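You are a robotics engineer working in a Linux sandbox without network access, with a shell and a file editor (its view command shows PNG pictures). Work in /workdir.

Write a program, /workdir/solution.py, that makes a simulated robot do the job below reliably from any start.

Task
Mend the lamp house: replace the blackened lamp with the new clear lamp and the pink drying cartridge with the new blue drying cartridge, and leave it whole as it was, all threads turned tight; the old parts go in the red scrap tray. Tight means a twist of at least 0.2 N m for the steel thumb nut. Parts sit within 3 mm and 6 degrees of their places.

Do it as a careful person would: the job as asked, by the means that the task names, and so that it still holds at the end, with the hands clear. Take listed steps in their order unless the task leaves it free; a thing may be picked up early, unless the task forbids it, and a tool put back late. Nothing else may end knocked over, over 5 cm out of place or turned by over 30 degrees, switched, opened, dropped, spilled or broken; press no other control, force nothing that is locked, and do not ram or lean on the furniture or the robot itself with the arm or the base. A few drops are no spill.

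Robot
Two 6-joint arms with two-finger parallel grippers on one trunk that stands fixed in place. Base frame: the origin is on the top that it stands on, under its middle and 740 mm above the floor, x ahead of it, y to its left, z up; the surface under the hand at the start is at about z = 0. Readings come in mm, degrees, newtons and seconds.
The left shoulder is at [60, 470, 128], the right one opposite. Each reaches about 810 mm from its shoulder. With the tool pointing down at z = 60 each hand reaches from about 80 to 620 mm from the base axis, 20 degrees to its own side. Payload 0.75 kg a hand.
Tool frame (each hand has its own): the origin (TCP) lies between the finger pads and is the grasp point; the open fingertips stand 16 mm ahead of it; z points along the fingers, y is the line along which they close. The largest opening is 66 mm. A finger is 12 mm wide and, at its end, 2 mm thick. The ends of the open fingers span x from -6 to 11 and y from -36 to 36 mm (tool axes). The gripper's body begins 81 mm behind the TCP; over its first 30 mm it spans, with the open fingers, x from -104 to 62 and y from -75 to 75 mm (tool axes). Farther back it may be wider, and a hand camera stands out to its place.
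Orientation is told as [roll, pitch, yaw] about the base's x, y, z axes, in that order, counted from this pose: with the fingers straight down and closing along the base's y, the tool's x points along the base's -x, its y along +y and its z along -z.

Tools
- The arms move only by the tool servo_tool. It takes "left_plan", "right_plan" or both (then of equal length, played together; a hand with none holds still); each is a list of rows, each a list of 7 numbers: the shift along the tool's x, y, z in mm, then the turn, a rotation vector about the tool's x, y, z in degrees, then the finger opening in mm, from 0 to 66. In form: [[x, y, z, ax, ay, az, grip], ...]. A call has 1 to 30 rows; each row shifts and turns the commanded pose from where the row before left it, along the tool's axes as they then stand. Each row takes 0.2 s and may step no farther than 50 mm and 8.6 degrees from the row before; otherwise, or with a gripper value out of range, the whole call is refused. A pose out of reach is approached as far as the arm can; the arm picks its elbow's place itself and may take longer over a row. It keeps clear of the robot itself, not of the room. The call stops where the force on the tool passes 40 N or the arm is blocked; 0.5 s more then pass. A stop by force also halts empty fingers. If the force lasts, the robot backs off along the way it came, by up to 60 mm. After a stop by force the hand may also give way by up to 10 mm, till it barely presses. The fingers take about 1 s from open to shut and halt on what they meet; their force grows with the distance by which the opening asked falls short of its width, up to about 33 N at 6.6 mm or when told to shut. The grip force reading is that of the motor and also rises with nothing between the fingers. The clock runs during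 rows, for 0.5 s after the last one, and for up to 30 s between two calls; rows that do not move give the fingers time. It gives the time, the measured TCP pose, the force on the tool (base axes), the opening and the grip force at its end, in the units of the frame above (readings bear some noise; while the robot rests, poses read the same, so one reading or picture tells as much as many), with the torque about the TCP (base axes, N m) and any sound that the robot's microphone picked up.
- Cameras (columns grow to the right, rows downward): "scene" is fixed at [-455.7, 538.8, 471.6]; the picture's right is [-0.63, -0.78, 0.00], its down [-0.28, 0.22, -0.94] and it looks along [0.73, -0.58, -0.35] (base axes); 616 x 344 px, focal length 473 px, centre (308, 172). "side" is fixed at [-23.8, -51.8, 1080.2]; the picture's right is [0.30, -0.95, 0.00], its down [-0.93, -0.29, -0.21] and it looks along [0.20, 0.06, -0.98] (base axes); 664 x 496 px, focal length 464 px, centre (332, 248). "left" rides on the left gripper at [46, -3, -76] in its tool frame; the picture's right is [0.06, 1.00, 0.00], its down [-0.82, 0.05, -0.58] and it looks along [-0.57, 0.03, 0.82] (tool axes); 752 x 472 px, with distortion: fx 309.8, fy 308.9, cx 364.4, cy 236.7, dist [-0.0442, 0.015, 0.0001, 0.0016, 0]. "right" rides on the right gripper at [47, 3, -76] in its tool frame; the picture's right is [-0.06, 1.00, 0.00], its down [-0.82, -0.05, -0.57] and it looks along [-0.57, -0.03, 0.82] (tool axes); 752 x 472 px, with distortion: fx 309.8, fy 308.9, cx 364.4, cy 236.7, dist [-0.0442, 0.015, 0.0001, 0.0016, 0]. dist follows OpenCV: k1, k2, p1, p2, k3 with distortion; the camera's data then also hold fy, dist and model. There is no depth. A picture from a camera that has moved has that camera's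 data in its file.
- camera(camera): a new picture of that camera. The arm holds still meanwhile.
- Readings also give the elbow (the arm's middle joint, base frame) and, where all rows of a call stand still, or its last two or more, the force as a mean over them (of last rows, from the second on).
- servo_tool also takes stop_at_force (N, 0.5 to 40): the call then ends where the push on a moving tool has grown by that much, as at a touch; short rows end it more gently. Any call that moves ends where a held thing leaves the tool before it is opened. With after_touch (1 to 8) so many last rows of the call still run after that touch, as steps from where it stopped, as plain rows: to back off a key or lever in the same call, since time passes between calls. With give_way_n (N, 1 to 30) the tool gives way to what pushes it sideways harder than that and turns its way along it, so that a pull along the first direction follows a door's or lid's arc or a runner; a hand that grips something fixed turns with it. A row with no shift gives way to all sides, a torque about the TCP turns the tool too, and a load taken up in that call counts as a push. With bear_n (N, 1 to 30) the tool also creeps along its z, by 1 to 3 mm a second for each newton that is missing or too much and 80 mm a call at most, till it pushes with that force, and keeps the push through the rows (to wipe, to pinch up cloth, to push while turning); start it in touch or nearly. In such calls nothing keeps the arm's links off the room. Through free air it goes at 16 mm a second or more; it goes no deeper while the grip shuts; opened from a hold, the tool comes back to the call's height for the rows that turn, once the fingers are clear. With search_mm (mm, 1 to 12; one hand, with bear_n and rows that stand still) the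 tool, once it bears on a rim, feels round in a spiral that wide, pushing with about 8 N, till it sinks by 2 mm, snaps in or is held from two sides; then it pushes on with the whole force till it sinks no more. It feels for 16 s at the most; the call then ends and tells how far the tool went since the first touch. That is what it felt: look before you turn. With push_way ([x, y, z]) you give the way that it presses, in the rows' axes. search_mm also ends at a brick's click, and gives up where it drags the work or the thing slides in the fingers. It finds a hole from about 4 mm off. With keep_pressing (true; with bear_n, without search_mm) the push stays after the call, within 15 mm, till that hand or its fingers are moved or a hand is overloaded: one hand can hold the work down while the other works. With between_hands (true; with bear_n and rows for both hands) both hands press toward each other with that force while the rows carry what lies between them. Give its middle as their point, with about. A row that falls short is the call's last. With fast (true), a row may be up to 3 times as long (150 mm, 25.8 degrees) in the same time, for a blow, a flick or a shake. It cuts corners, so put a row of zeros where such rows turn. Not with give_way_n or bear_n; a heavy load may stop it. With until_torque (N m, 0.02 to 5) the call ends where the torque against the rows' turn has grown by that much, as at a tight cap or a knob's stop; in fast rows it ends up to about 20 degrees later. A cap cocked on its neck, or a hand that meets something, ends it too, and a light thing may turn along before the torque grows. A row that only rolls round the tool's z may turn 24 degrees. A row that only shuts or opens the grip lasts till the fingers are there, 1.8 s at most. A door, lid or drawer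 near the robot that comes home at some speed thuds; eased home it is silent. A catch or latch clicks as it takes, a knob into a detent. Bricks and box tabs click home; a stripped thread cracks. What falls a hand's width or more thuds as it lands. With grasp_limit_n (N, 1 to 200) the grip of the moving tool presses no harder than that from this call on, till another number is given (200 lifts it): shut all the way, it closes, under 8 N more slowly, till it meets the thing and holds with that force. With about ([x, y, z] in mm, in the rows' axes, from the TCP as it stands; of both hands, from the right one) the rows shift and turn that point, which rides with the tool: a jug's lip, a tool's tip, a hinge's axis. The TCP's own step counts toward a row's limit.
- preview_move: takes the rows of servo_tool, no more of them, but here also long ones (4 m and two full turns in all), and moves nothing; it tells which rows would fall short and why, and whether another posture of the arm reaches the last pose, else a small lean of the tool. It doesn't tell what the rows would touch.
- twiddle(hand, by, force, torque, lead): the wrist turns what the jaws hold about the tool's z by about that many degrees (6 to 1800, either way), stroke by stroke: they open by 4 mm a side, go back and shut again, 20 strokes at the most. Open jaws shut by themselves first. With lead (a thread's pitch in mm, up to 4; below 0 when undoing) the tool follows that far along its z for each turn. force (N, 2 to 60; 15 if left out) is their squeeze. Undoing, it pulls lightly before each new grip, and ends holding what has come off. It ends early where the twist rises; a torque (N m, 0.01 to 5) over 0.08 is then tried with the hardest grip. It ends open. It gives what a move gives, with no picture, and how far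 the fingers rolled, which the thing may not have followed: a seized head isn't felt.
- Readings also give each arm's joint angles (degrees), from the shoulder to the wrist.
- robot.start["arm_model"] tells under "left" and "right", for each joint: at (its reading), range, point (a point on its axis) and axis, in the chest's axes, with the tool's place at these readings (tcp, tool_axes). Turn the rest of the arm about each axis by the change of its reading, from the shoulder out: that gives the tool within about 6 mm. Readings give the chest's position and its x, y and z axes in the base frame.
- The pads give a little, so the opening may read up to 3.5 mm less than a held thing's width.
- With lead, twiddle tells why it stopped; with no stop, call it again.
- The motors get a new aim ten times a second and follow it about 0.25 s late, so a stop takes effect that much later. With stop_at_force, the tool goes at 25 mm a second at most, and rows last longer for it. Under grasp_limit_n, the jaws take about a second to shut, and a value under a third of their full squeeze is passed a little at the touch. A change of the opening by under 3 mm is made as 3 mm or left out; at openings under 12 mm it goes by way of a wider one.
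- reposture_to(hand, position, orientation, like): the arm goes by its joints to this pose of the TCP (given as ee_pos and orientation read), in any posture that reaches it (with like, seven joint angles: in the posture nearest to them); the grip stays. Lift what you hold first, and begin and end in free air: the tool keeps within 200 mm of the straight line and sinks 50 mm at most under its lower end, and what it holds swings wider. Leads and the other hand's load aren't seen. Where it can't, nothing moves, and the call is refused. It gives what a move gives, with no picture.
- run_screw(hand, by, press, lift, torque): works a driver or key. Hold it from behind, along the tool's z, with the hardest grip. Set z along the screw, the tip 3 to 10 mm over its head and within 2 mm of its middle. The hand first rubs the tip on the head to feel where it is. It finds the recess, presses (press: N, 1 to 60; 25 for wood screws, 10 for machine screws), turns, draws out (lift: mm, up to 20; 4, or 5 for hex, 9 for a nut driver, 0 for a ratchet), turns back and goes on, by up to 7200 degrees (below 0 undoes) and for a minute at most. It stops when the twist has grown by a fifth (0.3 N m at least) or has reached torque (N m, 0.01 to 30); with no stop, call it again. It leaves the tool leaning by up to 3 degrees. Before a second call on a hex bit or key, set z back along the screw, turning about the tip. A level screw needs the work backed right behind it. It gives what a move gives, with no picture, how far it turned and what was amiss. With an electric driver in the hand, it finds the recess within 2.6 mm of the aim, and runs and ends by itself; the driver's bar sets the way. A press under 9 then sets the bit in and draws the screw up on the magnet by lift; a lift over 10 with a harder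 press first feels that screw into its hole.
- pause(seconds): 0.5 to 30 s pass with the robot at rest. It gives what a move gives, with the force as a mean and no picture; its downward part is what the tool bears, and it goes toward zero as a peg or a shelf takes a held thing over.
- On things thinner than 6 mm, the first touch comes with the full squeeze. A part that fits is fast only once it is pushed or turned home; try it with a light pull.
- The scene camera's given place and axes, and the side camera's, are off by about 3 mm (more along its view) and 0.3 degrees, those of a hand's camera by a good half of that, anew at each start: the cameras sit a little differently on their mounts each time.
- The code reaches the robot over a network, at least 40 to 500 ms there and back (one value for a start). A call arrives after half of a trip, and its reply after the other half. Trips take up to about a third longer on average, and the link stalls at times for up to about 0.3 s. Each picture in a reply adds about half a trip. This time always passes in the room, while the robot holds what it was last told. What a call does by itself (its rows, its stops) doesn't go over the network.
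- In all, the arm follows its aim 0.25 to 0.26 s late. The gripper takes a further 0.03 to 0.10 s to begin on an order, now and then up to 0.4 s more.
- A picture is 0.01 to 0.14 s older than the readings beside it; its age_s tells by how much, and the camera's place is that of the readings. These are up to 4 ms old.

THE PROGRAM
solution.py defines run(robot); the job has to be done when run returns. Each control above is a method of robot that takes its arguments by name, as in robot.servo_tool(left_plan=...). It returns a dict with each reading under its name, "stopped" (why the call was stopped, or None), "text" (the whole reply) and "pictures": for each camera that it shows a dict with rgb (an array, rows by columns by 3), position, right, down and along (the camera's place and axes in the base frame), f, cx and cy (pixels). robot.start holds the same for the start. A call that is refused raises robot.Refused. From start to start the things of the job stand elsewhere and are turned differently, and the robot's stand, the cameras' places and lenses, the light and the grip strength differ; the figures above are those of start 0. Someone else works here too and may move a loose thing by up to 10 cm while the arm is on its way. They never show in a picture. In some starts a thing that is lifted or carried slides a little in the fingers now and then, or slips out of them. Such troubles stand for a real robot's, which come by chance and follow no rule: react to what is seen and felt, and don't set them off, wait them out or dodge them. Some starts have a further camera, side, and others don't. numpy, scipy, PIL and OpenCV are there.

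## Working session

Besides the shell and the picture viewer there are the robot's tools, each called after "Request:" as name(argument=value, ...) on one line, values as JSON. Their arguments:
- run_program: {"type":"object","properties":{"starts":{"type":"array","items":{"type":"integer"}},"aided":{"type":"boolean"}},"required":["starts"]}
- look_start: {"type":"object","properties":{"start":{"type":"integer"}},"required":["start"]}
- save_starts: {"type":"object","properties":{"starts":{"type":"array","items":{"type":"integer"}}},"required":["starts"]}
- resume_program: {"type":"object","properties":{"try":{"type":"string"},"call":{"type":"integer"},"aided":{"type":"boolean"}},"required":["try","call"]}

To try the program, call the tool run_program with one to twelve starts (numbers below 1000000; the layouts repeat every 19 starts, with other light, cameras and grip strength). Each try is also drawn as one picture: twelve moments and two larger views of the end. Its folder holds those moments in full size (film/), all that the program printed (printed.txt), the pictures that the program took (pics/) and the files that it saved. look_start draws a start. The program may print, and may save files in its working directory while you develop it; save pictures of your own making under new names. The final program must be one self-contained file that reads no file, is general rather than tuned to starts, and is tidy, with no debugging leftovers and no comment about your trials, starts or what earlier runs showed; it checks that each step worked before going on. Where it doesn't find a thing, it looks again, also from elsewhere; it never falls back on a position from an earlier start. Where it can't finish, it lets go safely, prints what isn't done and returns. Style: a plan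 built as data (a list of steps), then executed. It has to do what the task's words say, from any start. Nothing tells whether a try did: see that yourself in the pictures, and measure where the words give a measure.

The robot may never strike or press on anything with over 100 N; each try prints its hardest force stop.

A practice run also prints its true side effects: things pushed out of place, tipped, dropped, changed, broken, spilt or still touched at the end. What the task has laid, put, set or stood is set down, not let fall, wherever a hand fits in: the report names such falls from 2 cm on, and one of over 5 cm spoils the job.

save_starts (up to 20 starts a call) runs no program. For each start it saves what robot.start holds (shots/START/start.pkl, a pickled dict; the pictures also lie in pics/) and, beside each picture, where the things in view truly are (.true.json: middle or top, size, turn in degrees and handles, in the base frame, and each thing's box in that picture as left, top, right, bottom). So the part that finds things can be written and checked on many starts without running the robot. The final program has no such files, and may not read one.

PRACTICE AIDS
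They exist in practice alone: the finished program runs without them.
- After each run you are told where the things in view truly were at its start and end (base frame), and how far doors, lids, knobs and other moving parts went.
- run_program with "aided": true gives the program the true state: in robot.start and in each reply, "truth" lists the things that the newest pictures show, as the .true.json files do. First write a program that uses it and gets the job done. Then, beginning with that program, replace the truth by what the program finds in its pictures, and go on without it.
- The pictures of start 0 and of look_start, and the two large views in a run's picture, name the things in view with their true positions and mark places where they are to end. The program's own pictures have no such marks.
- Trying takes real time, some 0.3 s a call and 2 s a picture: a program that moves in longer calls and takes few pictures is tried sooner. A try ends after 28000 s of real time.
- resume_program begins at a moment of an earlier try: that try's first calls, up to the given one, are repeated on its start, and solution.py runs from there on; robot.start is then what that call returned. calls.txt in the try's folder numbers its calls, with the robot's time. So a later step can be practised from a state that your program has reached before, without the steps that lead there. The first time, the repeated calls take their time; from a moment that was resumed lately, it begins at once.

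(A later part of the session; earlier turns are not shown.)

```bash
cd /workdir && cat src/a_geom.py src/b_vision.py
```

```text
from functools import cached_property, lru_cache
from itertools import product

import cv2
import numpy as np
from scipy.optimize import least_squares
from scipy.spatial import ConvexHull
from scipy.spatial.transform import Rotation

DOWN = np.diag([-1.0, 1.0, -1.0])
X, Y, Z = np.eye(3)


def unit(v):
    v = np.asarray(v, float)
    return v / (np.linalg.norm(v, axis=-1, keepdims=True) + 1e-12)


def turn(vector):
    """Rotation matrix of a rotation vector in degrees."""
    return cv2.Rodrigues(np.radians(np.asarray(vector, float)))[0]


def turn_of(R):
    return Rotation.from_matrix(R).as_rotvec(degrees=True)


def pose(p=(0, 0, 0), R=np.eye(3)):
    T = np.eye(4)
    T[:3, :3], T[:3, 3] = R, p
    return T


def flat(x, y, yaw=0.0, z=0.0):
    return pose((x, y, z), turn(Z * yaw))


def inv(T):
    return pose(-T[:3, :3].T @ T[:3, 3], T[:3, :3].T)


def carry(T, points):
    return np.asarray(points, float) @ T[:3, :3].T + T[:3, 3]


def shifted(T, by):
    return pose(T[:3, 3] + np.asarray(by, float), T[:3, :3])


def heading(v):
    return float(np.degrees(np.arctan2(v[1], v[0])))


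def angle_between(a, b):
    return float(np.degrees(np.arccos(np.clip(unit(a) @ unit(b), -1, 1))))


def swing(a, b):
    """The least rotation that takes the direction a to b."""
    return turn(unit(np.cross(a, b)) * angle_between(a, b))


def gap(A, B):
    """Distance in mm and angle in degrees between two poses."""
    return (float(np.linalg.norm(A[:3, 3] - B[:3, 3])),
            float(np.linalg.norm(turn_of(A[:3, :3].T @ B[:3, :3]))))


def between(A, B, t):
    R = A[:3, :3] @ turn(t * turn_of(A[:3, :3].T @ B[:3, :3]))
    return pose(A[:3, 3] + t * (B[:3, 3] - A[:3, 3]), R)


def squared(R):
    u, _, v = np.linalg.svd(R)
    return u @ v


# ------------------------------------------------------------------ pictures and edge models

# The ways in which the colour may change across an edge, from outside to inside, as weights on red, green, blue.
LIGHT, DARK, COOL = (0.33, 0.34, 0.33), (-0.33, -0.34, -0.33), (-1.6, 0.0, 1.6)
TONES = {"light": [LIGHT], "dark": [DARK], "green": [(-1.0, 1.5, -0.5)], "cool": [COOL], "blue": [(-1.0, -0.3, 1.0)],
         "red": [(1.0, -1.0, -0.3)], "pink": [(1.0, -1.0, -0.3), (-0.7, 0.3, 0.9)], "brass": [(1.0, 0.3, -1.3)],
         "any": [LIGHT, DARK], "steel": [LIGHT, COOL], "neutral": [LIGHT, DARK, COOL]}
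TONE_NAMES = list(TONES)
TONE_WEIGHTS = np.array([(ways * 3)[:3] for ways in TONES.values()], np.float32)
FAR = 90.0

# Bounds on the logarithms of red over green, blue over red, and green, less those of the table.
COLOURS = {"table": ((-0.06, -0.08, -0.75), (0.06, 0.065, 0.3)), "pale": ((-0.14, 0.075, -0.35), (0.03, 0.34, 2)),
           "white": ((-0.14, 0.09, 0.08), (0.03, 0.34, 2)), "grey": ((-0.14, 0.06, -0.75), (0.04, 0.34, 0.7)),
           "dark": ((-0.2, -0.05, -9), (0.2, 0.42, -0.5)), "blue": ((-0.6, 0.38, -9), (0.0, 9, 1)),
           "green": ((-9, -9, -9), (-0.3, 0.75, 1)), "red": ((0.45, -9, -9), (9, -0.25, 1)),
           "dim": ((-0.14, 0.075, -9), (0.03, 0.4, -0.05)),
           "brass": ((0.03, -9, -1.2), (0.45, -0.17, 1)), "pink": ((0.12, -0.35, -1), (0.5, 0.12, 1))}


class View:
    """A picture with its lens and its camera's pose."""

    def __init__(self, picture):
        self.rgb = np.ascontiguousarray(picture["rgb"][..., :3])
        self.h, self.w = self.rgb.shape[:2]
        self.f = np.array([picture["f"], picture.get("fy") or picture["f"]], float)
        self.c = np.array([picture["cx"], picture["cy"]], float) - 0.5
        dist = picture.get("dist")
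        self.dist = np.zeros(5) if dist is None else np.asarray(dist, float)
        axes = np.array([picture["right"], picture["down"], picture["along"]], float).T
        self.T = pose(picture["position"], squared(axes))
        self.smooth = cv2.GaussianBlur(self.rgb.astype(np.float32), (0, 0), 0.7)
        self.hidden = np.zeros((self.h, self.w), np.uint8)
        self.blockers = []

    @property
    def eye(self):
        return self.T[:3, 3]

    def project(self, points):
        q = (np.asarray(points, float) - self.eye) @ self.T[:3, :3]
        depth = np.maximum(q[..., 2], 1e-3)
        x, y = np.clip(q[..., 0] / depth, -3, 3), np.clip(q[..., 1] / depth, -3, 3)
        k1, k2, p1, p2, k3 = self.dist
        r2 = x * x + y * y
        radial = 1 + r2 * (k1 + r2 * (k2 + r2 * k3))
        bent = np.stack([x * radial + 2 * p1 * x * y + p2 * (r2 + 2 * x * x),
                         y * radial + p1 * (r2 + 2 * y * y) + 2 * p2 * x * y], -1)
        return bent * self.f + self.c

    def rays(self, pixels):
        K = np.array([[self.f[0], 0, self.c[0]], [0, self.f[1], self.c[1]], [0, 0, 1]])
        xy = cv2.undistortPoints(np.asarray(pixels, float).reshape(-1, 1, 2), K, self.dist)[:, 0]
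        return unit(np.c_[xy, np.ones(len(xy))] @ self.T[:3, :3].T)

    def on_level(self, pixels, z):
        rays = self.rays(pixels)
        return self.eye + rays * ((z - self.eye[2]) / np.minimum(rays[:, 2], -1e-3))[:, None]

    def shows(self, pixels, margin=2):
        u, v = pixels[..., 0], pixels[..., 1]
        inside = (u >= margin) & (v >= margin) & (u < self.w - 1 - margin) & (v < self.h - 1 - margin)
        col, row = np.clip(u, 0, self.w - 1).astype(int), np.clip(v, 0, self.h - 1).astype(int)
        return inside & (self.hidden[row, col] == 0)

    def sees(self, points):
        """Which points are in the picture, with none of the known bodies in front of them."""
        seen = self.shows(self.project(points))
        for shape, T in self.blockers:
            if seen.any():
                back = inv(T)
                seen[seen] = ~shape.covers(carry(back, points[seen]), carry(back, self.eye))
        return seen

    def colours(self, pixels):
        pixels = np.asarray(pixels, np.float32)
        grid = pixels.reshape(-1, pixels.shape[-2], 2) if pixels.ndim > 2 else pixels[None]
        found = cv2.remap(self.smooth, grid[..., 0], grid[..., 1], cv2.INTER_LINEAR,
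                          borderMode=cv2.BORDER_REPLICATE)
        return found.reshape(pixels.shape[:-1] + (3,))

    def has(self, colour, points, careful, unknown):
        """How well the picture shows a colour at some points; unknown where it does not show them."""
        at = self.project(points)
        col, row = np.moveaxis(np.clip(np.round(at), 0, (self.w - 1, self.h - 1)).astype(int), -1, 0)
        return np.where(self.sees(points) if careful else self.shows(at), self.classes[colour][row, col].astype(float), unknown)

    def outline(self, points):
        """Mask of the convex outline of some points."""
        mask = np.zeros((self.h, self.w), np.uint8)
        hull = cv2.convexHull(np.round(self.project(points)).astype(np.int32))
        return cv2.fillConvexPoly(mask, hull, 1)

    def hide(self, points, grow=3):
        self.hidden |= cv2.dilate(self.outline(points), np.ones((2 * grow + 1,) * 2, np.uint8))

    @cached_property
    def classes(self):
        """For each named colour, how well each pixel has it, judged against the colour of the table."""
        r, g, b = np.log(self.smooth + 4).transpose(2, 0, 1)
        tint = np.stack([r - g, b - r, g], -1)
        pixels = np.mgrid[0:self.w:7, 0:self.h:7].reshape(2, -1).T
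        near = (np.abs(self.on_level(pixels, 0)[:, :2]) < 550).all(1)
        u, w, light = (some := tint[pixels[:, 1], pixels[:, 0]]).T
        some = some[near & (np.abs(u) < 0.2) & (w > -0.38) & (light > 4.5)]
        if len(some):
            alike = (np.abs(some[::6, None] - some) < (0.02, 0.03, 0.12)).all(-1).sum(1)
            tint = tint - some[::6][np.argmax(alike * np.exp(-some[::6, 1] / 0.08))]
        maps = {name: np.clip((np.minimum(tint - low, high - tint) / (0.04, 0.04, 0.15)).min(-1) + 0.5, 0, 1)
                .astype(np.float16) for name, (low, high) in COLOURS.items()}
        return dict(maps, ground=np.maximum(maps["table"], maps["red"]))


class Shape:
    """The edges of a thing in its own frame, and the solids that may hide them."""

    KINDS = ("fixed", "rims", "rods", "boxes", "blocks", "drums", "glasses")

    def __init__(self, step=2.5):
        self.step = step
        for name in self.KINDS:
            setattr(self, name, [])

    def __add__(self, other):
        both = Shape(self.step)
        for name in self.KINDS:
            setattr(both, name, getattr(self, name) + getattr(other, name))
        return both

    def moved(self, by):
        x, y, z = by = np.asarray(by, float)
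        new = Shape(self.step)
        new.fixed = [rows + np.r_[by, np.zeros(7)] for rows in self.fixed]
        new.rims = [(centre + by, *rest) for centre, *rest in self.rims]
        for name in ("rods", "drums", "glasses"):
            setattr(new, name, [(a + x, b + y, c + z, d + z, *rest) for a, b, c, d, *rest in getattr(self, name)])
        for name in ("boxes", "blocks"):
            setattr(new, name, [(low + by, high + by, *rest) for low, high, *rest in getattr(self, name)])
        return new

    def distance(self, points):
        """How far points are from the solids, up to FAR; below 0 inside."""
        drums = self.drums + self.glasses
        bounds = np.array(self.blocks + [((x - r, y - r, z0), (x + r, y + r, z1)) for x, y, z0, z1, r in drums])
        near = ((points > bounds.min((0, 1)) - FAR) & (points < bounds.max((0, 1)) + FAR)).all(-1)
        p, result = points[near], np.full(points.shape[:-1], FAR)
        parts = [np.abs(p - (low + high) / 2) - (high - low) / 2 for low, high in self.blocks]
        parts += [np.c_[np.hypot(p[:, 0] - x, p[:, 1] - y) - r, np.abs(p[:, 2] - (z0 + z1) / 2) - (z1 - z0) / 2]
                  for x, y, z0, z1, r in drums]
        result[near] = np.min([np.linalg.norm(np.maximum(d, 0), axis=1) + np.minimum(d.max(1), 0) for d in parts], 0)
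        return np.minimum(result, FAR)

    def _rows(self, points, along, out, tone):
        points = np.asarray(points, float)
        fill = np.ones((len(points), 1))
        return np.c_[points, fill * along, fill * out, fill * TONE_NAMES.index(tone)]

    def _line(self, a, b, out, tone):
        a, b = np.asarray(a, float), np.asarray(b, float)
        n = max(2, int(np.linalg.norm(b - a) / self.step))
        return self._rows(a + np.outer((np.arange(n) + 0.5) / n, b - a), unit(b - a), np.asarray(out, float), tone)

    def line(self, a, b, out, tone):
        self.fixed.append(self._line(a, b, out, tone))
        return self

    def _spokes(self, radius):
        n = max(14, int(2 * np.pi * radius / self.step * 1.5))
        t = np.arange(n) * 2 * np.pi / n
        return np.c_[np.cos(t), np.sin(t), 0 * t]

    def ring(self, x, y, z, radius, tone):
        """The border of a level disc."""
        out = self._spokes(radius)
        self.fixed.append(self._rows((x, y, z) + radius * out, np.cross(Z, out), out, tone))
        return self

    def rim(self, x, y, z, radius, way, tone, band=False):
        """The outline of a cylinder's upper (way 1) or lower (-1) end; with band, a line round its flank."""
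        self.rims.append((np.array([x, y, z], float), radius, way, tone, band))
        return self

    def rod(self, x, y, z0, z1, radius, tone=None, clear=False):
        """An upright cylinder; with a tone, its two flanks are edges; a clear one hides nothing."""
        if tone:
            self.rods.append((x, y, z0, z1, radius, tone))
        (self.glasses if clear else self.drums).append((x, y, z0, z1, radius))
        return self

    def box(self, low, high, tone=None, fillet=0.0, solid=True):
        """A box; with a tone, its silhouette is an edge."""
        low, high = np.asarray(low, float), np.asarray(high, float)
        if tone:
            self.boxes.append((low, high, tone, fillet))
        if solid:
            self.blocks.append((low + 0.6 * fillet, high - 0.6 * fillet))
        return self

    def _silhouettes(self, eye):
        for centre, radius, way, tone, band in self.rims:
            spokes = self._spokes(radius)
            points = centre + radius * spokes
            sight = unit(eye - points)
            flank, end = (sight * spokes).sum(1), sight[:, 2] * way
            keep = flank > 0.15 if band else flank * end < 0
            out = Z * way + spokes * (0 if band else 1)
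            yield self._rows(points[keep], np.cross(Z, spokes[keep]), out[keep], tone)
        for x, y, z0, z1, radius, tone in self.rods:
            away = np.array([eye[0] - x, eye[1] - y, 0.0])
            distance = np.linalg.norm(away)
            if distance > 1.2 * radius:
                for side in (-1, 1):
                    out = turn(Z * side * np.degrees(np.arccos(radius / distance))) @ away / distance
                    yield self._line((x, y, z0) + radius * out, (x, y, z1) + radius * out, out, tone)
        for low, high, tone, fillet in self.boxes:
            middle, half = (low + high) / 2, (high - low) / 2
            for i, j, k in ((0, 1, 2), (1, 2, 0), (2, 0, 1)):
                for a, b in ((1, 1), (1, -1), (-1, 1), (-1, -1)):
                    na, nb, along = np.eye(3)[j] * a, np.eye(3)[k] * b, np.eye(3)[i]
                    centre = middle + na * (half[j] - fillet) + nb * (half[k] - fillet)
                    da, db = (eye - centre) @ na - fillet, (eye - centre) @ nb - fillet
                    if da * db < 0:
                        out = unit(na * abs(db) + nb * abs(da))
                        reach = along * (half[i] - fillet - 1)
                        yield self._line(centre + fillet * out - reach, centre + fillet * out + reach, out, tone)

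    def covers(self, points, eye):
        way = eye - points
        start = points + unit(way) * 1.2
        way = np.where(np.abs(way) < 1e-6, 1e-6, way)
        covered = np.zeros(len(points), bool)
        for low, high in self.blocks:
            a, b = (low + 0.25 - start) / way, (high - 0.25 - start) / way
            covered |= np.maximum(np.minimum(a, b).max(1), 0) < np.minimum(np.maximum(a, b).min(1), 1)
        for x, y, z0, z1, radius in self.drums:
            off = start[:, :2] - (x, y)
            a, b = (way[:, :2] ** 2).sum(1), (off * way[:, :2]).sum(1)
            root = np.sqrt(np.maximum(b * b - a * ((off ** 2).sum(1) - (radius - 0.25) ** 2), 0))
            s, t = (z0 + 0.25 - start[:, 2]) / way[:, 2], (z1 - 0.25 - start[:, 2]) / way[:, 2]
            enter = np.maximum(np.maximum((-b - root) / a, np.minimum(s, t)), 0)
            covered |= enter < np.minimum(np.minimum((-b + root) / a, np.maximum(s, t)), 1)
        return covered

    def edges(self, view, T):
        """Edge points that the view should show: own coordinates, pixels, outward normals, tones."""
        eye = carry(inv(T), view.eye)
        rows = np.vstack(self.fixed + list(self._silhouettes(eye)) + [np.zeros((0, 10))])
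        rows = rows[~self.covers(rows[:, :3], eye)]
        at = view.project(carry(T, rows[:, :3]))
        along = view.project(carry(T, rows[:, :3] + 0.2 * rows[:, 3:6])) - at
        out = view.project(carry(T, rows[:, :3] + 0.2 * rows[:, 6:9])) - at
        normal = unit(along) @ [[0, 1], [-1, 0]]
        normal *= np.where((normal * out).sum(1) < 0, -1, 1)[:, None]
        keep = view.sees(carry(T, rows[:, :3])) & (np.linalg.norm(rows[:, :3] - eye, axis=1) > 40)
        return rows[keep, :3], at[keep], normal[keep], rows[keep, 9].astype(int)


def edge_strength(view, at, normal, tones, offsets):
    """Contrast of the expected kind, at offsets along each edge's normal."""
    spots = at[:, None] + normal[:, None] * np.asarray(offsets, float)[None, :, None]
    inner, outer = view.colours(spots - normal[:, None]), view.colours(spots + normal[:, None])
    return np.einsum("nkc,nwc->nkw", inner - outer, TONE_WEIGHTS[tones]).max(2) * view.shows(spots, 1)


def nearest_edges(view, at, normal, tones, reach):
    """Offset along the normal to the best edge in reach, and that edge's strength."""
    offsets = np.arange(-reach - 0.5, reach + 0.75, 0.5)
    strength = edge_strength(view, at, normal, tones, offsets)
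    left, mid, right = strength[:, :-2], strength[:, 1:-1], strength[:, 2:]
    peaks = np.where((mid >= left) & (mid > right), np.maximum(mid, 0), 0)
    best = np.argmax(np.sqrt(peaks) * np.exp(-0.5 * (offsets[1:-1] / reach) ** 2), 1)
    each = np.arange(len(at))
    a, b, c = left[each, best], mid[each, best], right[each, best]
    fine = np.clip(0.25 * (a - c) / np.minimum(a - 2 * b + c, -1e-6), -0.25, 0.25)
    return offsets[1:-1][best] + fine, peaks[each, best]


def nudged(T, step):
    return T @ pose(step[:3], turn(step[3:]))


class Fit:
    """A pose, the share of its edges that the pictures bear out, their number, and how far it is from the guess."""

    def __init__(self, T, share=0.0, count=0, doubt=None, surprise=0.0):
        self.T, self.share, self.count, self.doubt, self.surprise = T, share, count, doubt, surprise


def fit_shape(views, shape, guess, sigma, reaches=(6, 4, 3, 2, 2), start=None):
    """Pull a shape onto the pictures' edges; sigma is the doubt about the guess in its own axes."""
    T = guess if start is None else start
    prior = np.diag(1 / np.square(np.asarray(sigma, float)))
    fit = Fit(T)
    for reach in reaches:
        found = []
        for view in views:
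            points, at, normal, tones = shape.edges(view, T)
            if len(points):
                offset, strength = nearest_edges(view, at, normal, tones, reach)
                found.append((view, points, at + normal * offset[:, None], normal, strength))
        if not found:
            return Fit(T)
        strength = np.concatenate([f[4] for f in found])
        trust = np.clip((strength - 4) / 16, 0, 1)

        def misses(S):
            return np.concatenate([((v.project(carry(S, p)) - goal) * n).sum(1) for v, p, goal, n, _ in found])

        miss = misses(T)
        slopes = np.stack([(misses(nudged(T, 0.01 * e)) - miss) / 0.01 for e in np.eye(6)], 1)
        off = inv(guess) @ T
        off = np.r_[off[:3, 3], turn_of(off[:3, :3])]
        step = np.zeros(6)
        for scale in reach * np.array([0.8, 0.5, 0.35, 0.3]):
            weight = trust / (1 + ((miss + slopes @ step) / scale) ** 2) ** 2 / (0.8 * reach)
            normal_matrix = slopes.T @ (slopes * weight[:, None]) + prior
            step = -np.linalg.solve(normal_matrix, slopes.T @ (weight * miss) + prior @ off)
        T = nudged(T, step)
        good = (np.abs(miss + slopes @ step) < 1.2) & (strength > 7)
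        fit = Fit(T, float(good.mean()), int(good.sum()), np.linalg.inv(normal_matrix), (off + step) @ prior @ (off + step))
    return fit


def best_shifts(view, shape, T, reach, count=3):
    """The shifts in the picture, up to reach pixels, under which the shape's edges match best."""
    points, at, normal, tones = shape.edges(view, T)
    size = 2 * reach + 1
    score = np.zeros((size, size), np.float32)
    soft = cv2.GaussianBlur(view.smooth, (0, 0), 1.2)
    slopes = [np.pad(cv2.Sobel(soft, cv2.CV_32F, *d) * (view.hidden == 0)[..., None] / 4, [(reach,) * 2] * 2 + [(0, 0)])
              for d in ((1, 0), (0, 1))]
    for (u, v), n, tone in zip(np.round(at).astype(int), normal.astype(np.float32), tones):
        du, dv = (s[v:v + size, u:u + size] @ TONE_WEIGHTS[tone, :len(TONES[TONE_NAMES[tone]])].T for s in slopes)
        score += np.clip((-(du * n[0] + dv * n[1]) - np.abs(du * n[1] - dv * n[0])).max(2), 0, 14)
    shifts = []
    for _ in range(count):
        v, u = np.unravel_index(np.argmax(score), score.shape)
        shifts.append(np.array([u - reach, v - reach], float))
        cv2.circle(score, (int(u), int(v)), 6, -1, -1)
    return carry(T, points.mean(0) if len(points) else np.zeros(3)), shifts


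def best_fit(view, shape, guess, sigma, starts):
    fits = [fit_shape([view], shape, guess, sigma, (9, 7, 5, 4, 3, 2, 2), start) for start in starts]
    return max(fits, key=lambda fit: fit.count * fit.share / (1 + fit.surprise / 40))


def seek_shape(view, shape, guess, sigma, reach, level=False):
    """Fit a shape that may lie up to reach pixels from where it is expected."""
    middle, shifts = best_shifts(view, shape, guess, reach)
    at = view.project(middle)
    slopes = (view.project(middle + np.array([X, Y])) - at).T
    starts = [guess]
    for shift in shifts:
        if level:
            starts.append(shifted(guess, np.r_[np.linalg.solve(slopes.T @ slopes + 0.1 * np.eye(2), slopes.T @ shift), 0]))
        else:
            starts.append(pose(view.eye, swing(*view.rays([at, at + shift]))) @ pose(-view.eye) @ guess)
    return best_fit(view, shape, guess, sigma, starts)


class Patches:
    """Coloured spots on a thing and on the table round it, for finding it anywhere in a picture."""

    UNKNOWN = 0.4

    def __init__(self):
        self.groups = {}

    def add(self, group, points, normals):
        """A group is named by its colour, and by a further word if that colour has several."""
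        rows = np.c_[points, np.broadcast_to(unit(normals), np.shape(points))]
        self.groups[group] = np.vstack([self.groups.get(group, np.zeros((0, 6))), rows])
        return self

    def face(self, group, xs, ys, zs, normal):
        return self.add(group, np.array(list(product(xs, ys, zs)), float), normal)

    def barrel(self, group, radius, zs):
        for angle in range(0, 360, 45):
            out = turn(Z * angle)[0]
            self.add(group, [0.8 * radius * out + Z * z for z in zs], out)
        return self

    def disc(self, group, radius, z, way=1, x=0.0):
        return self.add(group, [(x, 0, z) + radius * turn(Z * angle)[0] for angle in range(0, 360, 72)], Z * way)

    def resting(self, rest):
        new = Patches()
        for group, rows in self.groups.items():
            new.add(group, carry(rest, rows[:, :3]), rows[:, 3:] @ rest[:3, :3].T)
        return new

    def surround(self, group, outline, margin):
        """Add spots of the ground round an outline."""
        low, high = outline.min(0), outline.max(0)
        xs, ys = (np.linspace(low[i], high[i], 7)[1::2] for i in (0, 1))
        for way, edge in ((-1, low - margin), (1, high + margin)):
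            self.face(group, xs, edge[1:2], [0], Y * way * high[2] + Z * margin)
            self.face(group, edge[:1], ys, [0], X * way * high[2] + Z * margin)
        return self

    def evidence(self, view, places, careful):
        """How strongly a picture speaks for the thing being at each of the places (x, y, yaw)."""
        cos, sin = np.cos(np.radians(places[:, 2:])), np.sin(np.radians(places[:, 2:]))

        def turned(v):
            return np.stack([cos * v[:, 0] - sin * v[:, 1], sin * v[:, 0] + cos * v[:, 1], 0 * cos + v[:, 2]], -1)

        total = np.zeros(len(places))
        for group, rows in self.groups.items():
            points = turned(rows[:, :3]) + places[:, None] * (1, 1, 0)
            facing = np.clip((turned(rows[:, 3:]) * unit(view.eye - points)).sum(-1) - 0.1, 0, 0.4)
            match = view.has(group.split()[0], points, careful, self.UNKNOWN)
            mean = ((match * facing).sum(1) + 0.02 * self.UNKNOWN) / (facing.sum(1) + 0.02)
            total += np.log((mean + 0.06) / (self.UNKNOWN + 0.06))
        return total / len(self.groups)

    def seeds(self, views, cell, yaws):
        """The places (x, y, yaw) that put a spot of the first group where the views mostly show its colour."""
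        group, rows = next(iter(self.groups.items()))
        colour, seeds = group.split()[0], []
        for anchor in rows[np.linspace(0, len(rows) - 1, 3).astype(int), :3]:
            spots = [np.zeros((0, 3))]
            for view in views:
                pixels = np.argwhere((view.classes[colour] > 0.5) & (view.hidden == 0))[:, ::-1]
                if len(pixels):
                    some = view.on_level(pixels[::1 + len(pixels) // 8000], anchor[2])
                    some = np.unique(np.round(some / (cell, cell, 0.1)), axis=0) * (cell, cell, 0.1)
                    spots.append(some[view.sees(some) & (np.abs(some) < 800).all(1)])
            spots = np.unique(np.vstack(spots), axis=0)
            if len(views) > 2:
                votes = sum(view.has(colour, spots, True, 0.25) - 0.25 for view in views)
                spots = spots[np.argsort(-votes)[:2000]]
            seeds += [(spots - turn(Z * yaw) @ anchor) * (1, 1, 0) + Z * yaw for yaw in yaws]
        return np.unique(np.round(np.vstack(seeds) / (cell, cell, 1)), axis=0) * (cell, cell, 1)

    def search(self, views, cell, yaws, allowed):
        """The best place (x, y, yaw) and the evidence for it."""
        def rate(places, careful):
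            return sum(np.maximum(self.evidence(view, places, careful), -0.25) for view in views)

        seeds = self.seeds(views, cell, yaws)
        seeds = seeds[allowed(seeds[:, :2])]
        if not len(seeds):
            return None, 0.0
        scores = np.concatenate([rate(chunk, False) for chunk in np.array_split(seeds, 1 + len(seeds) // 4000)])
        places = seeds[np.argsort(-scores)[:300]]
        random, spread = np.random.default_rng(0), np.array([cell, cell, yaws[1] - yaws[0]]) * 0.6
        for shrink in (1.0, 0.7, 0.45, 0.25):
            places = places[np.argsort(-rate(places, True))[:10]]
            places = np.vstack([places, (places + random.normal(size=(24, 1, 3)) * spread * shrink).reshape(-1, 3)])
            places = places[allowed(places[:, :2])]
        scores = rate(places, True)
        return places[scores > scores.max() - 0.02][0], float(scores.max())
```

```bash
cd /workdir && cat src/c_kin.py
```

```text
# ------------------------------------------------------------------ the arms

PAD, BRACKET = 3.0, (-84, 0, -122)


def signed_angle(a, b, axis):
    def dot(u, v):
        return (u * v).sum(-1)
    return np.degrees(np.arctan2(dot(np.cross(a, b), axis), dot(a, b) - dot(a, axis) * dot(b, axis)))


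class Kinematics:
    """Waist, shoulder, elbow and ball wrist, with sizes and ranges from the arm's model."""

    JOINTS = [0, 1, 3, 4, 5, 6]

    def __init__(self, model, chest):
        points = carry(chest, np.array(model["point"], float)[self.JOINTS])
        axes = np.array(model["axis"], float)[self.JOINTS] @ chest[:3, :3].T
        tool = chest @ pose(model["tcp"], squared(np.array(model["tool_axes"], float).T))
        self.shoulder, elbow, wrist = points[[1, 2, 4]]
        self.upper, self.fore = np.linalg.norm(elbow - self.shoulder), np.linalg.norm(wrist - elbow)
        self.hand = np.linalg.norm(tool[:3, 3] - wrist)
        pitch, fore = np.cross(Z, wrist - self.shoulder), wrist - elbow
        ways = [Z, pitch, pitch, fore, np.cross(fore, tool[:3, 2]), tool[:3, 2]]
        signs = np.sign((axes * ways).sum(1))[:, None]
        travel = (np.array(model["range"], float) - np.array(model["at"], float)[:, None])[self.JOINTS]
        self.range = np.sort(self.solve(tool[None])[0].T + signs * travel, axis=1)

    def solve(self, T):
        """Joint angles, elbows and wrists for a stack of poses."""
        wrist = T[:, :3, 3] - self.hand * T[:, :3, 2]
        way = wrist - self.shoulder
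        span = np.linalg.norm(way, axis=1)
        ahead = unit(way * [1, 1, 0])
        pitch = np.cross(Z, ahead)
        lift = np.arccos(np.clip((self.upper ** 2 + span ** 2 - self.fore ** 2) / (2 * self.upper * span), -1, 1))
        lean = (np.arccos(way[:, 2] / span) - lift)[:, None]
        upper = np.sin(lean) * ahead + np.cos(lean) * Z
        elbow = self.shoulder + self.upper * upper
        fore, tool_z = unit(wrist - elbow), T[:, :3, 2]
        hinge = unit(np.cross(fore, tool_z))
        angles = np.stack([np.degrees(np.arctan2(ahead[:, 1], ahead[:, 0])), np.degrees(lean[:, 0]),
                           signed_angle(upper, fore, pitch), signed_angle(pitch, hinge, fore),
                           signed_angle(fore, tool_z, hinge), signed_angle(hinge, T[:, :3, 1], tool_z)], 1)
        return angles, elbow, wrist

    def angles(self, T):
        return self.solve(T[None])[0][0]

    def forward(self, q):
        R = turn(Z * q[0]) @ turn(Y * q[1])
        p = self.shoulder + self.upper * R[:, 2]
        R = R @ turn(Y * q[2])
        p = p + self.fore * R[:, 2]
        R = R @ turn(Z * q[3]) @ turn(Y * q[4]) @ turn(Z * q[5])
        return pose(p + self.hand * R[:, 2], R)

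    def leg(self, qa, qb, pace=35.0):
        """Poses on the straight way between two postures, a row apart; the last joint never passes its ends."""
        a, b = (self.forward(np.r_[q[:5], 0]) for q in (qa, qb))
        distance, angle = gap(a, b)
        n = int(np.ceil(max(distance / pace, (angle + abs(qb[5] - qa[5])) / min(pace, 8.0), 1e-6)))
        return [between(a, b, t) @ pose(R=turn(Z * (qa[5] + t * (qb[5] - qa[5])))) for t in (np.arange(n) + 1) / n]

    def bent(self, q, errors):
        """The true joint angles: the readings, plus their offsets, plus the sag under gravity."""
        fore = np.sin(np.radians(q[1] + q[2]))
        lever = np.sin(np.radians(q[1])) + fore
        return q + errors[:6] + np.array([0, errors[6] * lever, errors[7] * fore, 0, 0, 0])


def finger_shape(width):
    """The outlines of both fingers in the tool's frame."""
    shape = Shape(1.0)
    for side in (-1, 1):
        def at(x, out, z):
            return x, side * (width / 2 + out), z
        shape.line(at(7.3, 0, 16.1), at(-0.5, 0, 16.1), (0, -side, 1), "dark")
        shape.line(at(-2.2, 0.15, 14.1), at(-15.9, 3.9, -23.9), (-1, -side, 0), "dark")
        shape.line(at(8.7, 3.1, 14.1), at(13.3, 13.0, -8.9), (1, 0, 1), "dark")
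    return shape


def finger_hulls(width):
    """Convex bodies that cover each finger, in the tool's frame."""
    blade = [(8.3, 0, 16.1), (-1.5, 0, 16.1), (8.3, 2.3, 16.1), (19.5, 5, -40), (19.5, 26, -40),
             (-27, 7, -55), (-27, 30, -55)]
    root = [(21, 5, -32), (21, 40, -32), (21, 5, -62), (21, 40, -62), (-10, 7, -60), (-10, 40, -60)]
    return [(np.array(hull, float) + (0, width / 2, 0)) * (1, side, 1) for hull in (blade, root) for side in (-1, 1)]


def hand_spheres(width):
    """Centres and radii, with a margin, of spheres that cover the fingers and the hand."""
    rows = []
    for z in (15, 10, 4, -4, -14, -25, -36, -47, -59, -72):
        back = min(16 - z, 56)
        inner, outer = 1 + 0.09 * back, 1.5 + (0.42 * back if z > -30 else 38)
        xs, ys = (-1 - 0.36 * back, 3, 7.5 + 0.2 * back), np.linspace(inner, outer, 2 + int(outer / 16))
        rows += [(x, side * (width / 2 + y), z, 1 + 0.06 * back) for side, x, y in product((-1, 1), xs, ys)]
    rows += [(x, y, -93, 19) for x in (-23, 0, 23) for y in np.linspace(-63, 63, 7)]
    rows += [(54, 0, -86, 19), (*BRACKET, 32), (-52, 0, -122, 32), (-95, 12, -111, 17), (-95, -12, -111, 17)]
    return np.array(rows + [(0, 0, z, 47) for z in (-130, -165, -200)], float)


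class Hitch(Exception):
    """Something went otherwise than planned, and the step has to look again."""


class Arm:
    """One arm. Its poses are true ones: the readings corrected by the calibration."""

    FRICTION = np.array([0.2, 0.42, 0.28, 0.03, 0.05, 0.25])
    STIFFNESS = np.array([85, 190, 230, 43, 80, 20])

    def __init__(self, robot, side):
        start = robot.start
        self.robot, self.side = robot, side
        chest = pose(start["chest position"], np.array(start["chest axes"], float).T)
        self.kin = Kinematics(start["arm_model"][side], chest)
        self.errors, self.clicks = np.zeros(8), 0
        self.take(start)
        self.aim, self.grip = self.read, self.width
        self.told_mount = self.mount = inv(self.read) @ View(start["pictures"][side]).T
        self.home = pose(self.kin.shoulder + (210, 0, 180), DOWN)

    def take(self, reply):
        R = Rotation.from_euler("xyz", reply[self.side + "_orientation"], degrees=True).as_matrix()
        self.read = pose(reply[self.side + "_ee_pos"], R @ DOWN)
        self.width = reply[self.side + "_gripper_width"]
        self.force = np.array(reply[self.side + "_force"], float)
        self.stopped, self.text = reply.get("stopped"), reply.get("text", "")
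        self.clicks += any("heard" in line and ("click" in line or "snap" in line) for line in self.text.splitlines())

    @property
    def q(self):
        return self.kin.angles(self.read)

    @property
    def posture(self):
        return self.kin.bent(self.q, self.errors)

    @property
    def T(self):
        return self.kin.forward(self.posture)

    def readings_for(self, posture):
        return 2 * posture - self.kin.bent(posture, self.errors)

    def reach(self, poses):
        """Postures, elbows, wrists, and the degrees left to the nearest limit (below 0: out of reach).
        One limit is that the arm keeps the bracket on its wrist away from its shoulder."""
        poses = np.reshape(poses, (-1, 4, 4))
        q, elbow, wrist = self.kin.solve(poses)
        told = q - self.errors[:6]
        limits = np.minimum(told - self.kin.range[:, 0], self.kin.range[:, 1] - told).min(1) - 4
        stretch = np.minimum(q[:, 2], told[:, 2]) - 13
        fold = 5 * (np.linalg.norm(poses[:, :3] @ (*BRACKET, 1) - self.kin.shoulder, axis=1) - 132)
        return q, elbow, wrist, np.minimum.reduce([limits, stretch, fold, told[:, 4] - 14, 110 - np.abs(told[:, 3])])

    def spun(self, T, spin):
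        """The pose T, rolled till the last joint stands at the given angle."""
        return T @ pose(R=turn(Z * (spin + self.errors[5] - self.kin.angles(T)[5])))

    def bodies(self):
        _, elbow, wrist, _ = self.reach(self.T)
        links = ((self.kin.shoulder, elbow[0], 45), (elbow[0], wrist[0], 42), (wrist[0], self.T[:3, 3], 55))
        return [(Shape().rod(0, 0, 0, np.linalg.norm(b - a), radius), pose(a, swing(Z, b - a))) for a, b, radius in links]

    def play(self, aims, **options):
        """Run through commanded poses, one row each."""
        for first in range(0, len(aims), 30):
            chain = [self.aim] + aims[first:first + 30]
            steps = [inv(a) @ b for a, b in zip(chain, chain[1:])]
            rows = [[float(v) for v in (*step[:3, 3], *turn_of(step[:3, :3]), self.grip)] for step in steps]
            try:
                self.take(self.robot.servo_tool(**{self.side + "_plan": rows}, **options))
            except self.robot.Refused as refusal:
                raise Hitch(f"a move was refused: {refusal}") from refusal
            self.aim = chain[-1]
            if self.stopped or "bear_n" in options:
                self.aim = self.read
            if self.stopped:
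                break

    def drive(self, goals, lean, pace, free=True, **options):
        """Go through joint readings, the last one overshot by lean to overcome the joints' friction."""
        aims = [self.aim]
        for q in goals[:-1] + [goals[-1] + lean]:
            aims += self.kin.leg(self.kin.angles(aims[-1]), q, pace)
        self.play(aims[1:] + aims[-1:] * 2, **options)
        if free:
            short = gap(self.read, self.kin.forward(goals[-1]))[0]
            log("short", short, self.force) if short > 7 else 0
            if short + np.linalg.norm(self.force) / 2 > 25:
                self.stopped = self.stopped or "it is blocked"
            if self.stopped:
                raise Hitch(f"the {self.side} arm was stopped: {self.stopped}")
            aim = self.kin.angles(self.aim)
            aim += 0.75 * (self.q + lean - aim) * (np.abs(lean) > 0.9 * self.FRICTION)
            self.aim = self.kin.forward(np.clip(aim, self.q - 1.5 * self.FRICTION, self.q + 1.5 * self.FRICTION))

    def follow(self, postures, pace=30.0, **options):
        goals = [self.readings_for(q) for q in postures]
        way = goals[-1] - (goals[-2] if len(goals) > 1 else self.q)
        self.drive(goals, np.clip(way / 0.3, -1, 1) * self.FRICTION, pace, **options)

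    def go(self, goal, pace=20.0, **options):
        """Move straight to a true pose."""
        q, _, _, room = self.reach(goal)
        if room[0] < -4:
            raise Hitch(f"a pose is out of the {self.side} arm's reach")
        self.follow(q, pace, **options)

    def settle(self, goal, within=0.7, point=(0, 0, 0), height=1.5, pace=20.0, tries=8):
        """Bring a point of the tool to where it would be in the goal pose, in spite of the joints' friction."""
        self.go(goal, pace)
        target = self.readings_for(self.kin.angles(goal))
        for tried in range(tries):
            miss = carry(goal, point) - carry(self.T, point)
            slack = 1.0 if tried < tries / 2 else 1.4
            if np.hypot(*miss[:2]) < within * slack and abs(miss[2]) < height * slack and gap(goal, self.T)[1] < 1.2:
                return
            way = target - self.q
            move = np.abs(way) > 0.07 * np.array([1, 1, 1, 1.8, 1.8, 3])
            self.drive([np.where(move, target, self.kin.angles(self.aim))], np.sign(way) * self.FRICTION * move, pace)

    def jaws(self, width, force=200):
        self.grip = float(width)
        self.play([self.aim] * 4, grasp_limit_n=force)

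    def roll(self, angle, rise=0.0, rest=1, pace=22, lean=0 * Z, **options):
        """Turn what lies between the middles of the pads about the tool's z, leaning aside on the way,
        and tell how far the wrist went."""
        before, n = self.q[5], max(int(np.ceil(abs(angle) / pace)), 1)
        aims = [shifted(self.aim, Z * rise * t + lean) @ pose(PAD * X, turn(Z * angle * t)) @ pose(-PAD * X)
                for t in np.arange(not lean.any(), n + 1) / n]
        self.play(aims + [shifted(aims[-1], -lean)] * rest, **options)
        return self.q[5] - before

    def push(self, goal, force, point=(0, 0, 0), pace=4.0):
        """Go to a pose against a force at a point of the tool. Each soft joint gets its share, so the push is straight."""
        q = self.readings_for(self.kin.angles(goal))
        moves = np.array([carry(self.kin.forward(q + e), point) - carry(self.kin.forward(q - e), point) for e in np.eye(6)])
        bend = np.degrees(moves @ force / 2000 / np.radians(1) / self.STIFFNESS)
        self.drive([q], bend + np.clip((bend + q - self.q) / 0.3, -1, 1) * self.FRICTION, pace, False)

    def relax(self):
        """Take the strain off a hand that bears on something: a stop at a touch makes its pose the commanded one."""
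        self.play([shifted(self.aim, -Z * step) for step in (2, 4, 6, 8)], stop_at_force=1)

    def bear(self, way, force, rows=8, **options):
        """Push along a direction of the base frame, creeping on for as long as the work yields."""
        self.play([self.aim] * rows, bear_n=force, push_way=[float(v) for v in self.read[:3, :3].T @ self.told(way)], **options)

    def told(self, way):
        """A true direction as the readings have it."""
        return unit(self.kin.forward(self.readings_for(self.kin.angles(shifted(self.T, way))))[:3, 3]
                    - self.kin.forward(self.readings_for(self.posture))[:3, 3])

    def look(self):
        """A picture from the hand, placed by the calibration, with the fingers masked."""
        view = View(self.robot.camera(camera=self.side)["pictures"][self.side])
        view.T = self.T @ self.mount
        for hull in finger_hulls(self.width):
            view.hide(carry(self.T, hull), 3)
        return view

    def find_fingers(self):
        """Learn how the camera sits on its mount from where it sees the fingers."""
        view = View(self.robot.camera(camera=self.side)["pictures"][self.side])
        view.T = self.told_mount
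        fit = seek_shape(view, finger_shape(self.width), np.eye(4), (2, 2, 2, 0.05, 0.05, 0.05), 18)
        if fit.share > 0.8:
            self.mount = inv(fit.T) @ self.told_mount
        return fit.share > 0.8
```

```bash
cd /workdir && cat src/d_things.py
```

```text
# ------------------------------------------------------------------ the things

HALF_TURN = flat(0, 0, 180)


class Thing:
    """Something that stands free, has fallen on another thing (perched), or is carried by the lamp house or a hand (host)."""

    GROUND, SPINS = "table", (0,)
    usual, sure, stands = 0, 0.5, True

    def __init__(self, name, shape, spots, low, high, rests=(np.eye(4),), cell=10, yaws=range(0, 180, 10)):
        self.name, self.shape, self.spots, self.rests, self.cell, self.yaws = name, shape, spots, rests, cell, yaws
        self.low, self.high = np.array(low, float), np.array(high, float)
        self.corners = np.array(list(product(*zip(low, high))), float)
        self.hull = np.array(list(product(*(np.linspace(a, b, 2 + int((b - a) / 28)) for a, b in zip(low, high)))))
        self.patches = [spots.resting(rest).surround(self.GROUND, carry(rest, self.corners), 1.2 * cell + 2) for rest in rests]
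        self.host, self.local, self.floor, self.grasp = None, None, 0.0, None
        self.last, self.doubted, self.perched, self.fallen = pose(200 * X), False, False, False

    @property
    def T(self):
        return self.local if self.host is None else self.host.T @ self.local

    @property
    def known(self):
        return self.local is not None and (not isinstance(self.host, Thing) or self.host.known)

    @property
    def middle(self):
        return carry(self.T, (self.low + self.high) / 2)

    @property
    def place(self):
        return self.T if self.known else self.last

    def put(self, local, host=None, perched=False):
        self.host, self.local, self.perched = host, local, perched

    def lose(self):
        self.last, self.fallen = self.T, self.fallen or self.host is not None
        self.put(None)

    def face_like(self, T):
        """Of the two poses in which a thing looks the same, take the one that is nearer to T."""
        if self.yaws[-1] < 180 and self.T[:3, 0] @ T[:3, 0] < 0:
            self.local = self.local @ HALF_TURN

    def resting(self):
        """The number of the way in which it rests, and its place (x, y, yaw) on the table."""
        way = int(np.argmax([rest[2, :3] @ self.T[2, :3] for rest in self.rests]))
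        level = self.T @ inv(self.rests[way])
        return way, np.r_[level[:2, 3], heading(level[:3, 0])]


class Grasp:
    """The tool's pose in a part's frame, the part's width there, and how far the jaws open for it."""

    AWKWARD = 3

    def __init__(self, T, width, play, cost=0.0):
        self.T, self.width, self.opening, self.cost = T, width, width + play, cost


class Part(Thing):
    """A round part with its origin at its lower end, gripped from above, aslant or by its ends."""

    GROUND = "ground"
    SPINS = range(0, 360, 15)

    def __init__(self, name, shape, patches, length, width, widest, middle, sure=0.58):
        radius, self.stands = (width + widest) / 4, length < width
        lying = pose(Z * radius, turn(Y * 90) @ turn(Z * 180)) @ pose((0, 0, -length / 2))
        rests = (np.eye(4), lying, pose(Z * length, DOWN))
        super().__init__(name, shape, patches, (-widest / 2, -widest / 2, 0), (widest / 2, widest / 2, length),
                         rests, 5, range(0, 360, 20))
        self.usual, self.sure = int(not self.stands), sure
        self.grasps = [Grasp(pose((PAD, 0, length + 6), DOWN), width, 10)] if self.stands else []
        slants = {45: 0.5, 135: 0.5} if self.stands else {38: 0.2, 46: 0, 55: 0.3, 66: 0.6, 90: 0.6, 115: 3, 132: 3}
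        for slant, roll, lean, along in product(slants, (0, 180), (0, -20, 20), (0, -10, 9)):
            sin, cos = np.sin(np.radians(slant)), abs(np.cos(np.radians(slant)))
            beyond = min(10, (radius - 2.5 - 5.5 * cos - (width / 2 + 4) * np.sin(np.radians(abs(lean)))) / sin)
            beyond = (4 + (slant < 90)) * (not lean) if self.stands else beyond
            if beyond > 2 and (not along or (slant >= 66 and not self.stands)):
                held = pose(Z * (middle + along), turn(Z * lean) @ turn(Y * slant) @ DOWN @ turn(Z * roll))
                cost = slants[slant] + 0.7 * (roll == 0) + Grasp.AWKWARD * (bool(lean) + bool(along))
                self.grasps.append(Grasp(held @ pose((-3, 0, beyond - 16)), width, 9, cost))
        for roll, lean in product((90, -90), (0, -25, 25)):
            held = pose(Z * length / 2, turn(Z * lean) @ turn(Y * 90) @ DOWN @ turn(Z * roll))
            self.grasps.append(Grasp(held @ pose((-3, 0, min(radius - 4, 8) - 16)), length, 9, 4 + abs(lean) / 25))

    def resting(self):
        way = int(np.argmin([abs(rest[2, 2] - self.T[2, 2]) for rest in self.rests]))
        return way, np.r_[self.middle[:2], heading(self.T[:3, 2] if way == 1 else self.T[:3, 0] * self.rests[way][0, 0])]


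class Hood(Thing):
    """It is carried by the faces of its handle; when it has toppled, it is stood up by the handle's ends."""

    grasps = [Grasp(flat(0, 0, yaw) @ pose((2, 0, 88), DOWN), 10, 16) for yaw in (0, 180)]
    grasps += [Grasp(pose(Z * 81, turn(X * slant) @ DOWN @ turn(Z * roll)) @ pose((-PAD, 0, -9)), 34, 14, 1 + abs(abs(slant) - 45) / 25)
               for slant, roll in product((-73, -60, -45, -25, 25, 45, 60, 73), (-90, 90))]

    @staticmethod
    def tipped(sideways, endways=0):
        """Its pose on the table when it is tipped by these angles."""
        R = turn(Y * endways) @ turn(X * sideways)
        corners = np.array(list(product((-65, 65), (-29, 29), (-33, 33)))) @ R.T
        return pose(-Z * corners[:, 2].min(), R) @ pose(-33 * Z)


class House(Thing):
    grasps = [Grasp(flat(0, 0, yaw) @ pose(Z * 103, turn(Y * lean) @ DOWN) @ pose((-PAD, 0, -16)), 10, 16, abs(lean) / 20)
              for yaw, lean in product((0, 180), (0, -15, 15, -30, 30))]


STUDS = (-48.0, 48.0)
HOOD_SEAT, LAMP_SEAT, CARTRIDGE_SEAT = pose((0, 0, 30)), pose((-18, 0, 30.5)), pose((20.8, 0, 29.8))
NUT_SEATS = [pose((x, 0, 96)) for x in STUDS]
TRAY_FLOOR, TIGHT = 4.0, 0.21
SPUN = {spin: flat(0, 0, spin) for spin in Part.SPINS}
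LEAFLET_REST = pose((0, -97, 1), turn(X * -28.4))


@lru_cache(maxsize=None)
def bare_house():
    """How the lamp house looks without its hood."""
    patches = Patches().face("grey", (-78, -39, 0, 39, 78), (-43, -25, 25, 43), [30], Z)
    return Thing("lamp house", Shape(), patches, (-85, -50, 0), (85, 50, 30)).patches


def make_house():
    shape = Shape().box((-85, -50, 0), (85, 50, 30), "cool", 5).box((45, -60, 5), (70, -50, 25))
    shape.box((-70, 50, 5), (-45, 60, 25))
    x = LAMP_SEAT[0, 3]
    shape.rod(x, 0, 30, 41.5, 14.5).ring(x, 0, 41.5, 14.5, "light").ring(x, 0, 41.5, 8.3, "dark")
    x = CARTRIDGE_SEAT[0, 3]
    shape.rod(x, 0, 30, 43.5, 14, "dark").rim(x, 0, 43.5, 14, 1, "dark").rim(x, 0, 30, 14, -1, "dark")
    for x in STUDS:
        shape = shape + Shape(1.5).rod(x, 0, 30, 93, 4.8, "any").rod(x, 0, 93, 104, 3, "any").ring(x, 0, 105, 2.3, "any")
    patches = Patches().face("green", (-12, -4, 4, 12), [0], [117], Z)
    patches.face("dark top", (-26, 0, 26), (-21, 21), [96], Z).face("dark top", (-60, 60), (-24, 24), [96], Z)
    for way in (-1, 1):
        patches.face("green", (-10, 0, 10), [5 * way], [108], Y * way)
        patches.face("dark side", (-58, -40, 40, 58), [29 * way], (38, 62, 88), Y * way)
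        patches.face("dark side", [65 * way], (-20, 0, 20), (38, 62, 88), X * way)
        patches.face("grey", (-78, -40, 0, 40, 78), [42 * way], [30], Z + Y * 3 * way)
        patches.face("grey", [77 * way], (-25, 0, 25), [30], Z + X * 3 * way)
    return House("lamp house", shape, patches, (-85, -50, 0), (85, 50, 96), cell=8)


def make_hood():
    shape = Shape().box((-65, -29, 0), (65, 29, 66), "dark").box((-17, -5, 64), (17, 5, 90), "green", 2)
    patches = Patches().face("green", (-12, -4, 4, 12), [0], [87], Z)
    patches.face("dark", (-60, -26, 0, 26, 60), (-23, 23), [66], Z)
    for way in (-1, 1):
        shape.ring(48 * way, 0, 66, 3.5, "any")
        patches.face("dark", (-58, -40, 40, 58), [29 * way], (8, 32, 58), Y * way)
        patches.face("dark", [65 * way], (-20, 0, 20), (8, 32, 58), X * way)
        patches.face("green", (-10, 0, 10), [5 * way], [79], Y * way)
    return Hood("hood", shape, patches, (-65, -29, 0), (65, 29, 66), [Hood.tipped(angle) for angle in (0, 90, -90)], 8)


def make_nut(name):
    shape = Shape(1.5).rod(0, 0, 0, 4.5, 8).rod(0, 0, 4.5, 17, 12.65, "neutral").ring(0, 0, 4.5, 12.65, "neutral")
    shape.ring(0, 0, 17, 12.6, "steel").ring(0, 0, 17, 3.4, "dark")
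    shape.ring(0, 0, 0, 8, "any").ring(0, 0, 0, 3.4, "dark")
    patches = Patches().disc("pale", 8, 17).disc("pale", 8, 0, -1).barrel("grey", 12.7, (5, 12))
    return Part(name, shape, patches, 17, 25.4, 25.4, 10)


def make_lamp(name, clear):
    shape = Shape(1.5).rod(0, 0, 1, 11.2, 7.85, "brass").rim(0, 0, 0.2, 7.2, -1, "brass")
    shape.rod(0, 0, 11.2, 19.2, 14.8, "neutral").rim(0, 0, 11.2, 14.8, -1, "neutral").ring(0, 0, 19.2, 14.8, "any")
    tone = "neutral" if clear else "dark"
    shape.rod(0, 0, 19.2, 51, 14, tone, clear).rim(0, 0, 51, 14, 1, tone)
    shape.rod(0, 0, 51, 56, 9, None, clear).rim(0, 0, 56, 9, 1, tone)
    if clear:
        shape.rod(0, 0, 25, 45, 7.5, "any").ring(0, 0, 45, 7.5, "any")
    colour = "grey" if clear else "dark"
    patches = Patches().barrel("brass", 7.65, (2, 5, 8)).disc("brass", 4, 0, -1)
    patches.barrel(colour, 13.1, (24, 31, 38, 45, 51)).disc(colour, 6, 56)
    return Part(name, shape, patches, 56, 28, 30, 35)


def make_cartridge(name, tone):
    shape = Shape(1.5).rod(0, 0, 0, 6.3, 9.8, "light").rim(0, 0, 0.5, 9.3, -1, "light").rim(0, 0, 6.3, 9.8, -1, tone, True)
    shape.rod(0, 0, 6.3, 42, 8.8, tone).rod(0, 0, 42, 48, 10, tone).rim(0, 0, 48, 10, 1, tone)
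    patches = Patches().barrel(tone, 9, (11, 20, 29, 38, 45)).disc(tone, 6, 48)
    patches.barrel("grey", 9.8, (1, 3)).disc("grey", 5, 0, -1)
    return Part(name, shape, patches, 48, 19.6, 20, 29, 0.45)


def make_holder():
    shape = Shape().box((-100.5, -24, 0), (100.5, 24, 19))
    for way in (-1, 1):
        shape.line((-98, 24 * way, 19), (98, 24 * way, 19), Y * way, "light")
        shape.line((100.5 * way, -21, 19), (100.5 * way, 21, 19), X * way, "light")
    for x, radius in ((-77.7, 8.66), (-25.9, 10.65), (25.9, 8.66), (77.7, 10.65)):
        shape.ring(x, 0, 19, radius, "dark")
    patches = Patches().face("white", (-95, -52, 0, 52, 95), (-18, 0, 18), [19], Z)
    patches.face("dim", (-77.7, -25.9, 25.9, 77.7), (-2, 2), [19], Z)
    return Thing("holder", shape, patches, (-100.5, -24, 0), (100.5, 24, 19), cell=8)


def make_tray():
    shape = Shape().box((-84, -54, 0), (84, 54, 2)).box((-85, -55, 0), (85, 55, 30), "red", 1.5, solid=False)
    for way in (-1, 1):
        shape.box((-84, 53 * way - 1.5, 0), (84, 53 * way + 1.5, 29))
        shape.box((83 * way - 1.5, -54, 0), (83 * way + 1.5, 54, 29))
    patches = Patches().face("red", (-77, -40, 0, 40, 77), (-47, 0, 47), [28], Z)
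    return Thing("tray", shape, patches, (-85, -55, 0), (85, 55, 30))


def make_leaflet():
    """The leaning board, in a frame with z up its face."""
    shape = Shape(6).box((-212, 0, 0), (212, 5, 302)).box((-170, 0, 0), (170, 90, 210)).box((-170, 0, 0), (170, 170, 110))
    for way in (-1, 1):
        shape.line((210 * way, 0, 0), (210 * way, 0, 300), X * way, "any")
        shape.line((-210, 0, 150 + 150 * way), (210, 0, 150 + 150 * way), Z * way, "cool" if way < 0 else "any")
    patches = Patches().face("dark", (-45, -20, 0), [0], [88], -Y).face("dark", (85, 125, 165), [0], (55, 85), -Y)
    patches.face("dark", [160], [0], [215], -Y)
    patches.face("pale", (-190, -130, -70, 35, 120, 190), [0], [8], -Y).face("pale", (-170, -80, 20), [0], [240], -Y)
    patches.face("pale", (-198, 200), [0], (60, 110, 160, 230), -Y).face("pale", (-80, 30), [0], [130], -Y)
    return Thing("leaflet", shape, patches, (-210, 0, 0), (210, 0, 30), (LEAFLET_REST,), 18, range(0, 360, 8))


def robot_bodies():
    """The mast between the arms and the feet of the arms."""
    feet = Shape().rod(0, 0, 0, 45, 50).box((-34, -32, 0), (36, 32, 88))
    for y in (-470, 470):
        feet.rod(60, y, 0, 20, 108).rod(60, y, 0, 150, 70).box((-155, y - 50, 0), (0, y + 50, 60))
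    return [(feet, np.eye(4)), (Shape().rod(0, 0, 0, 900, 26), pose((3, 0, 71), turn(Y * -18)))]
```

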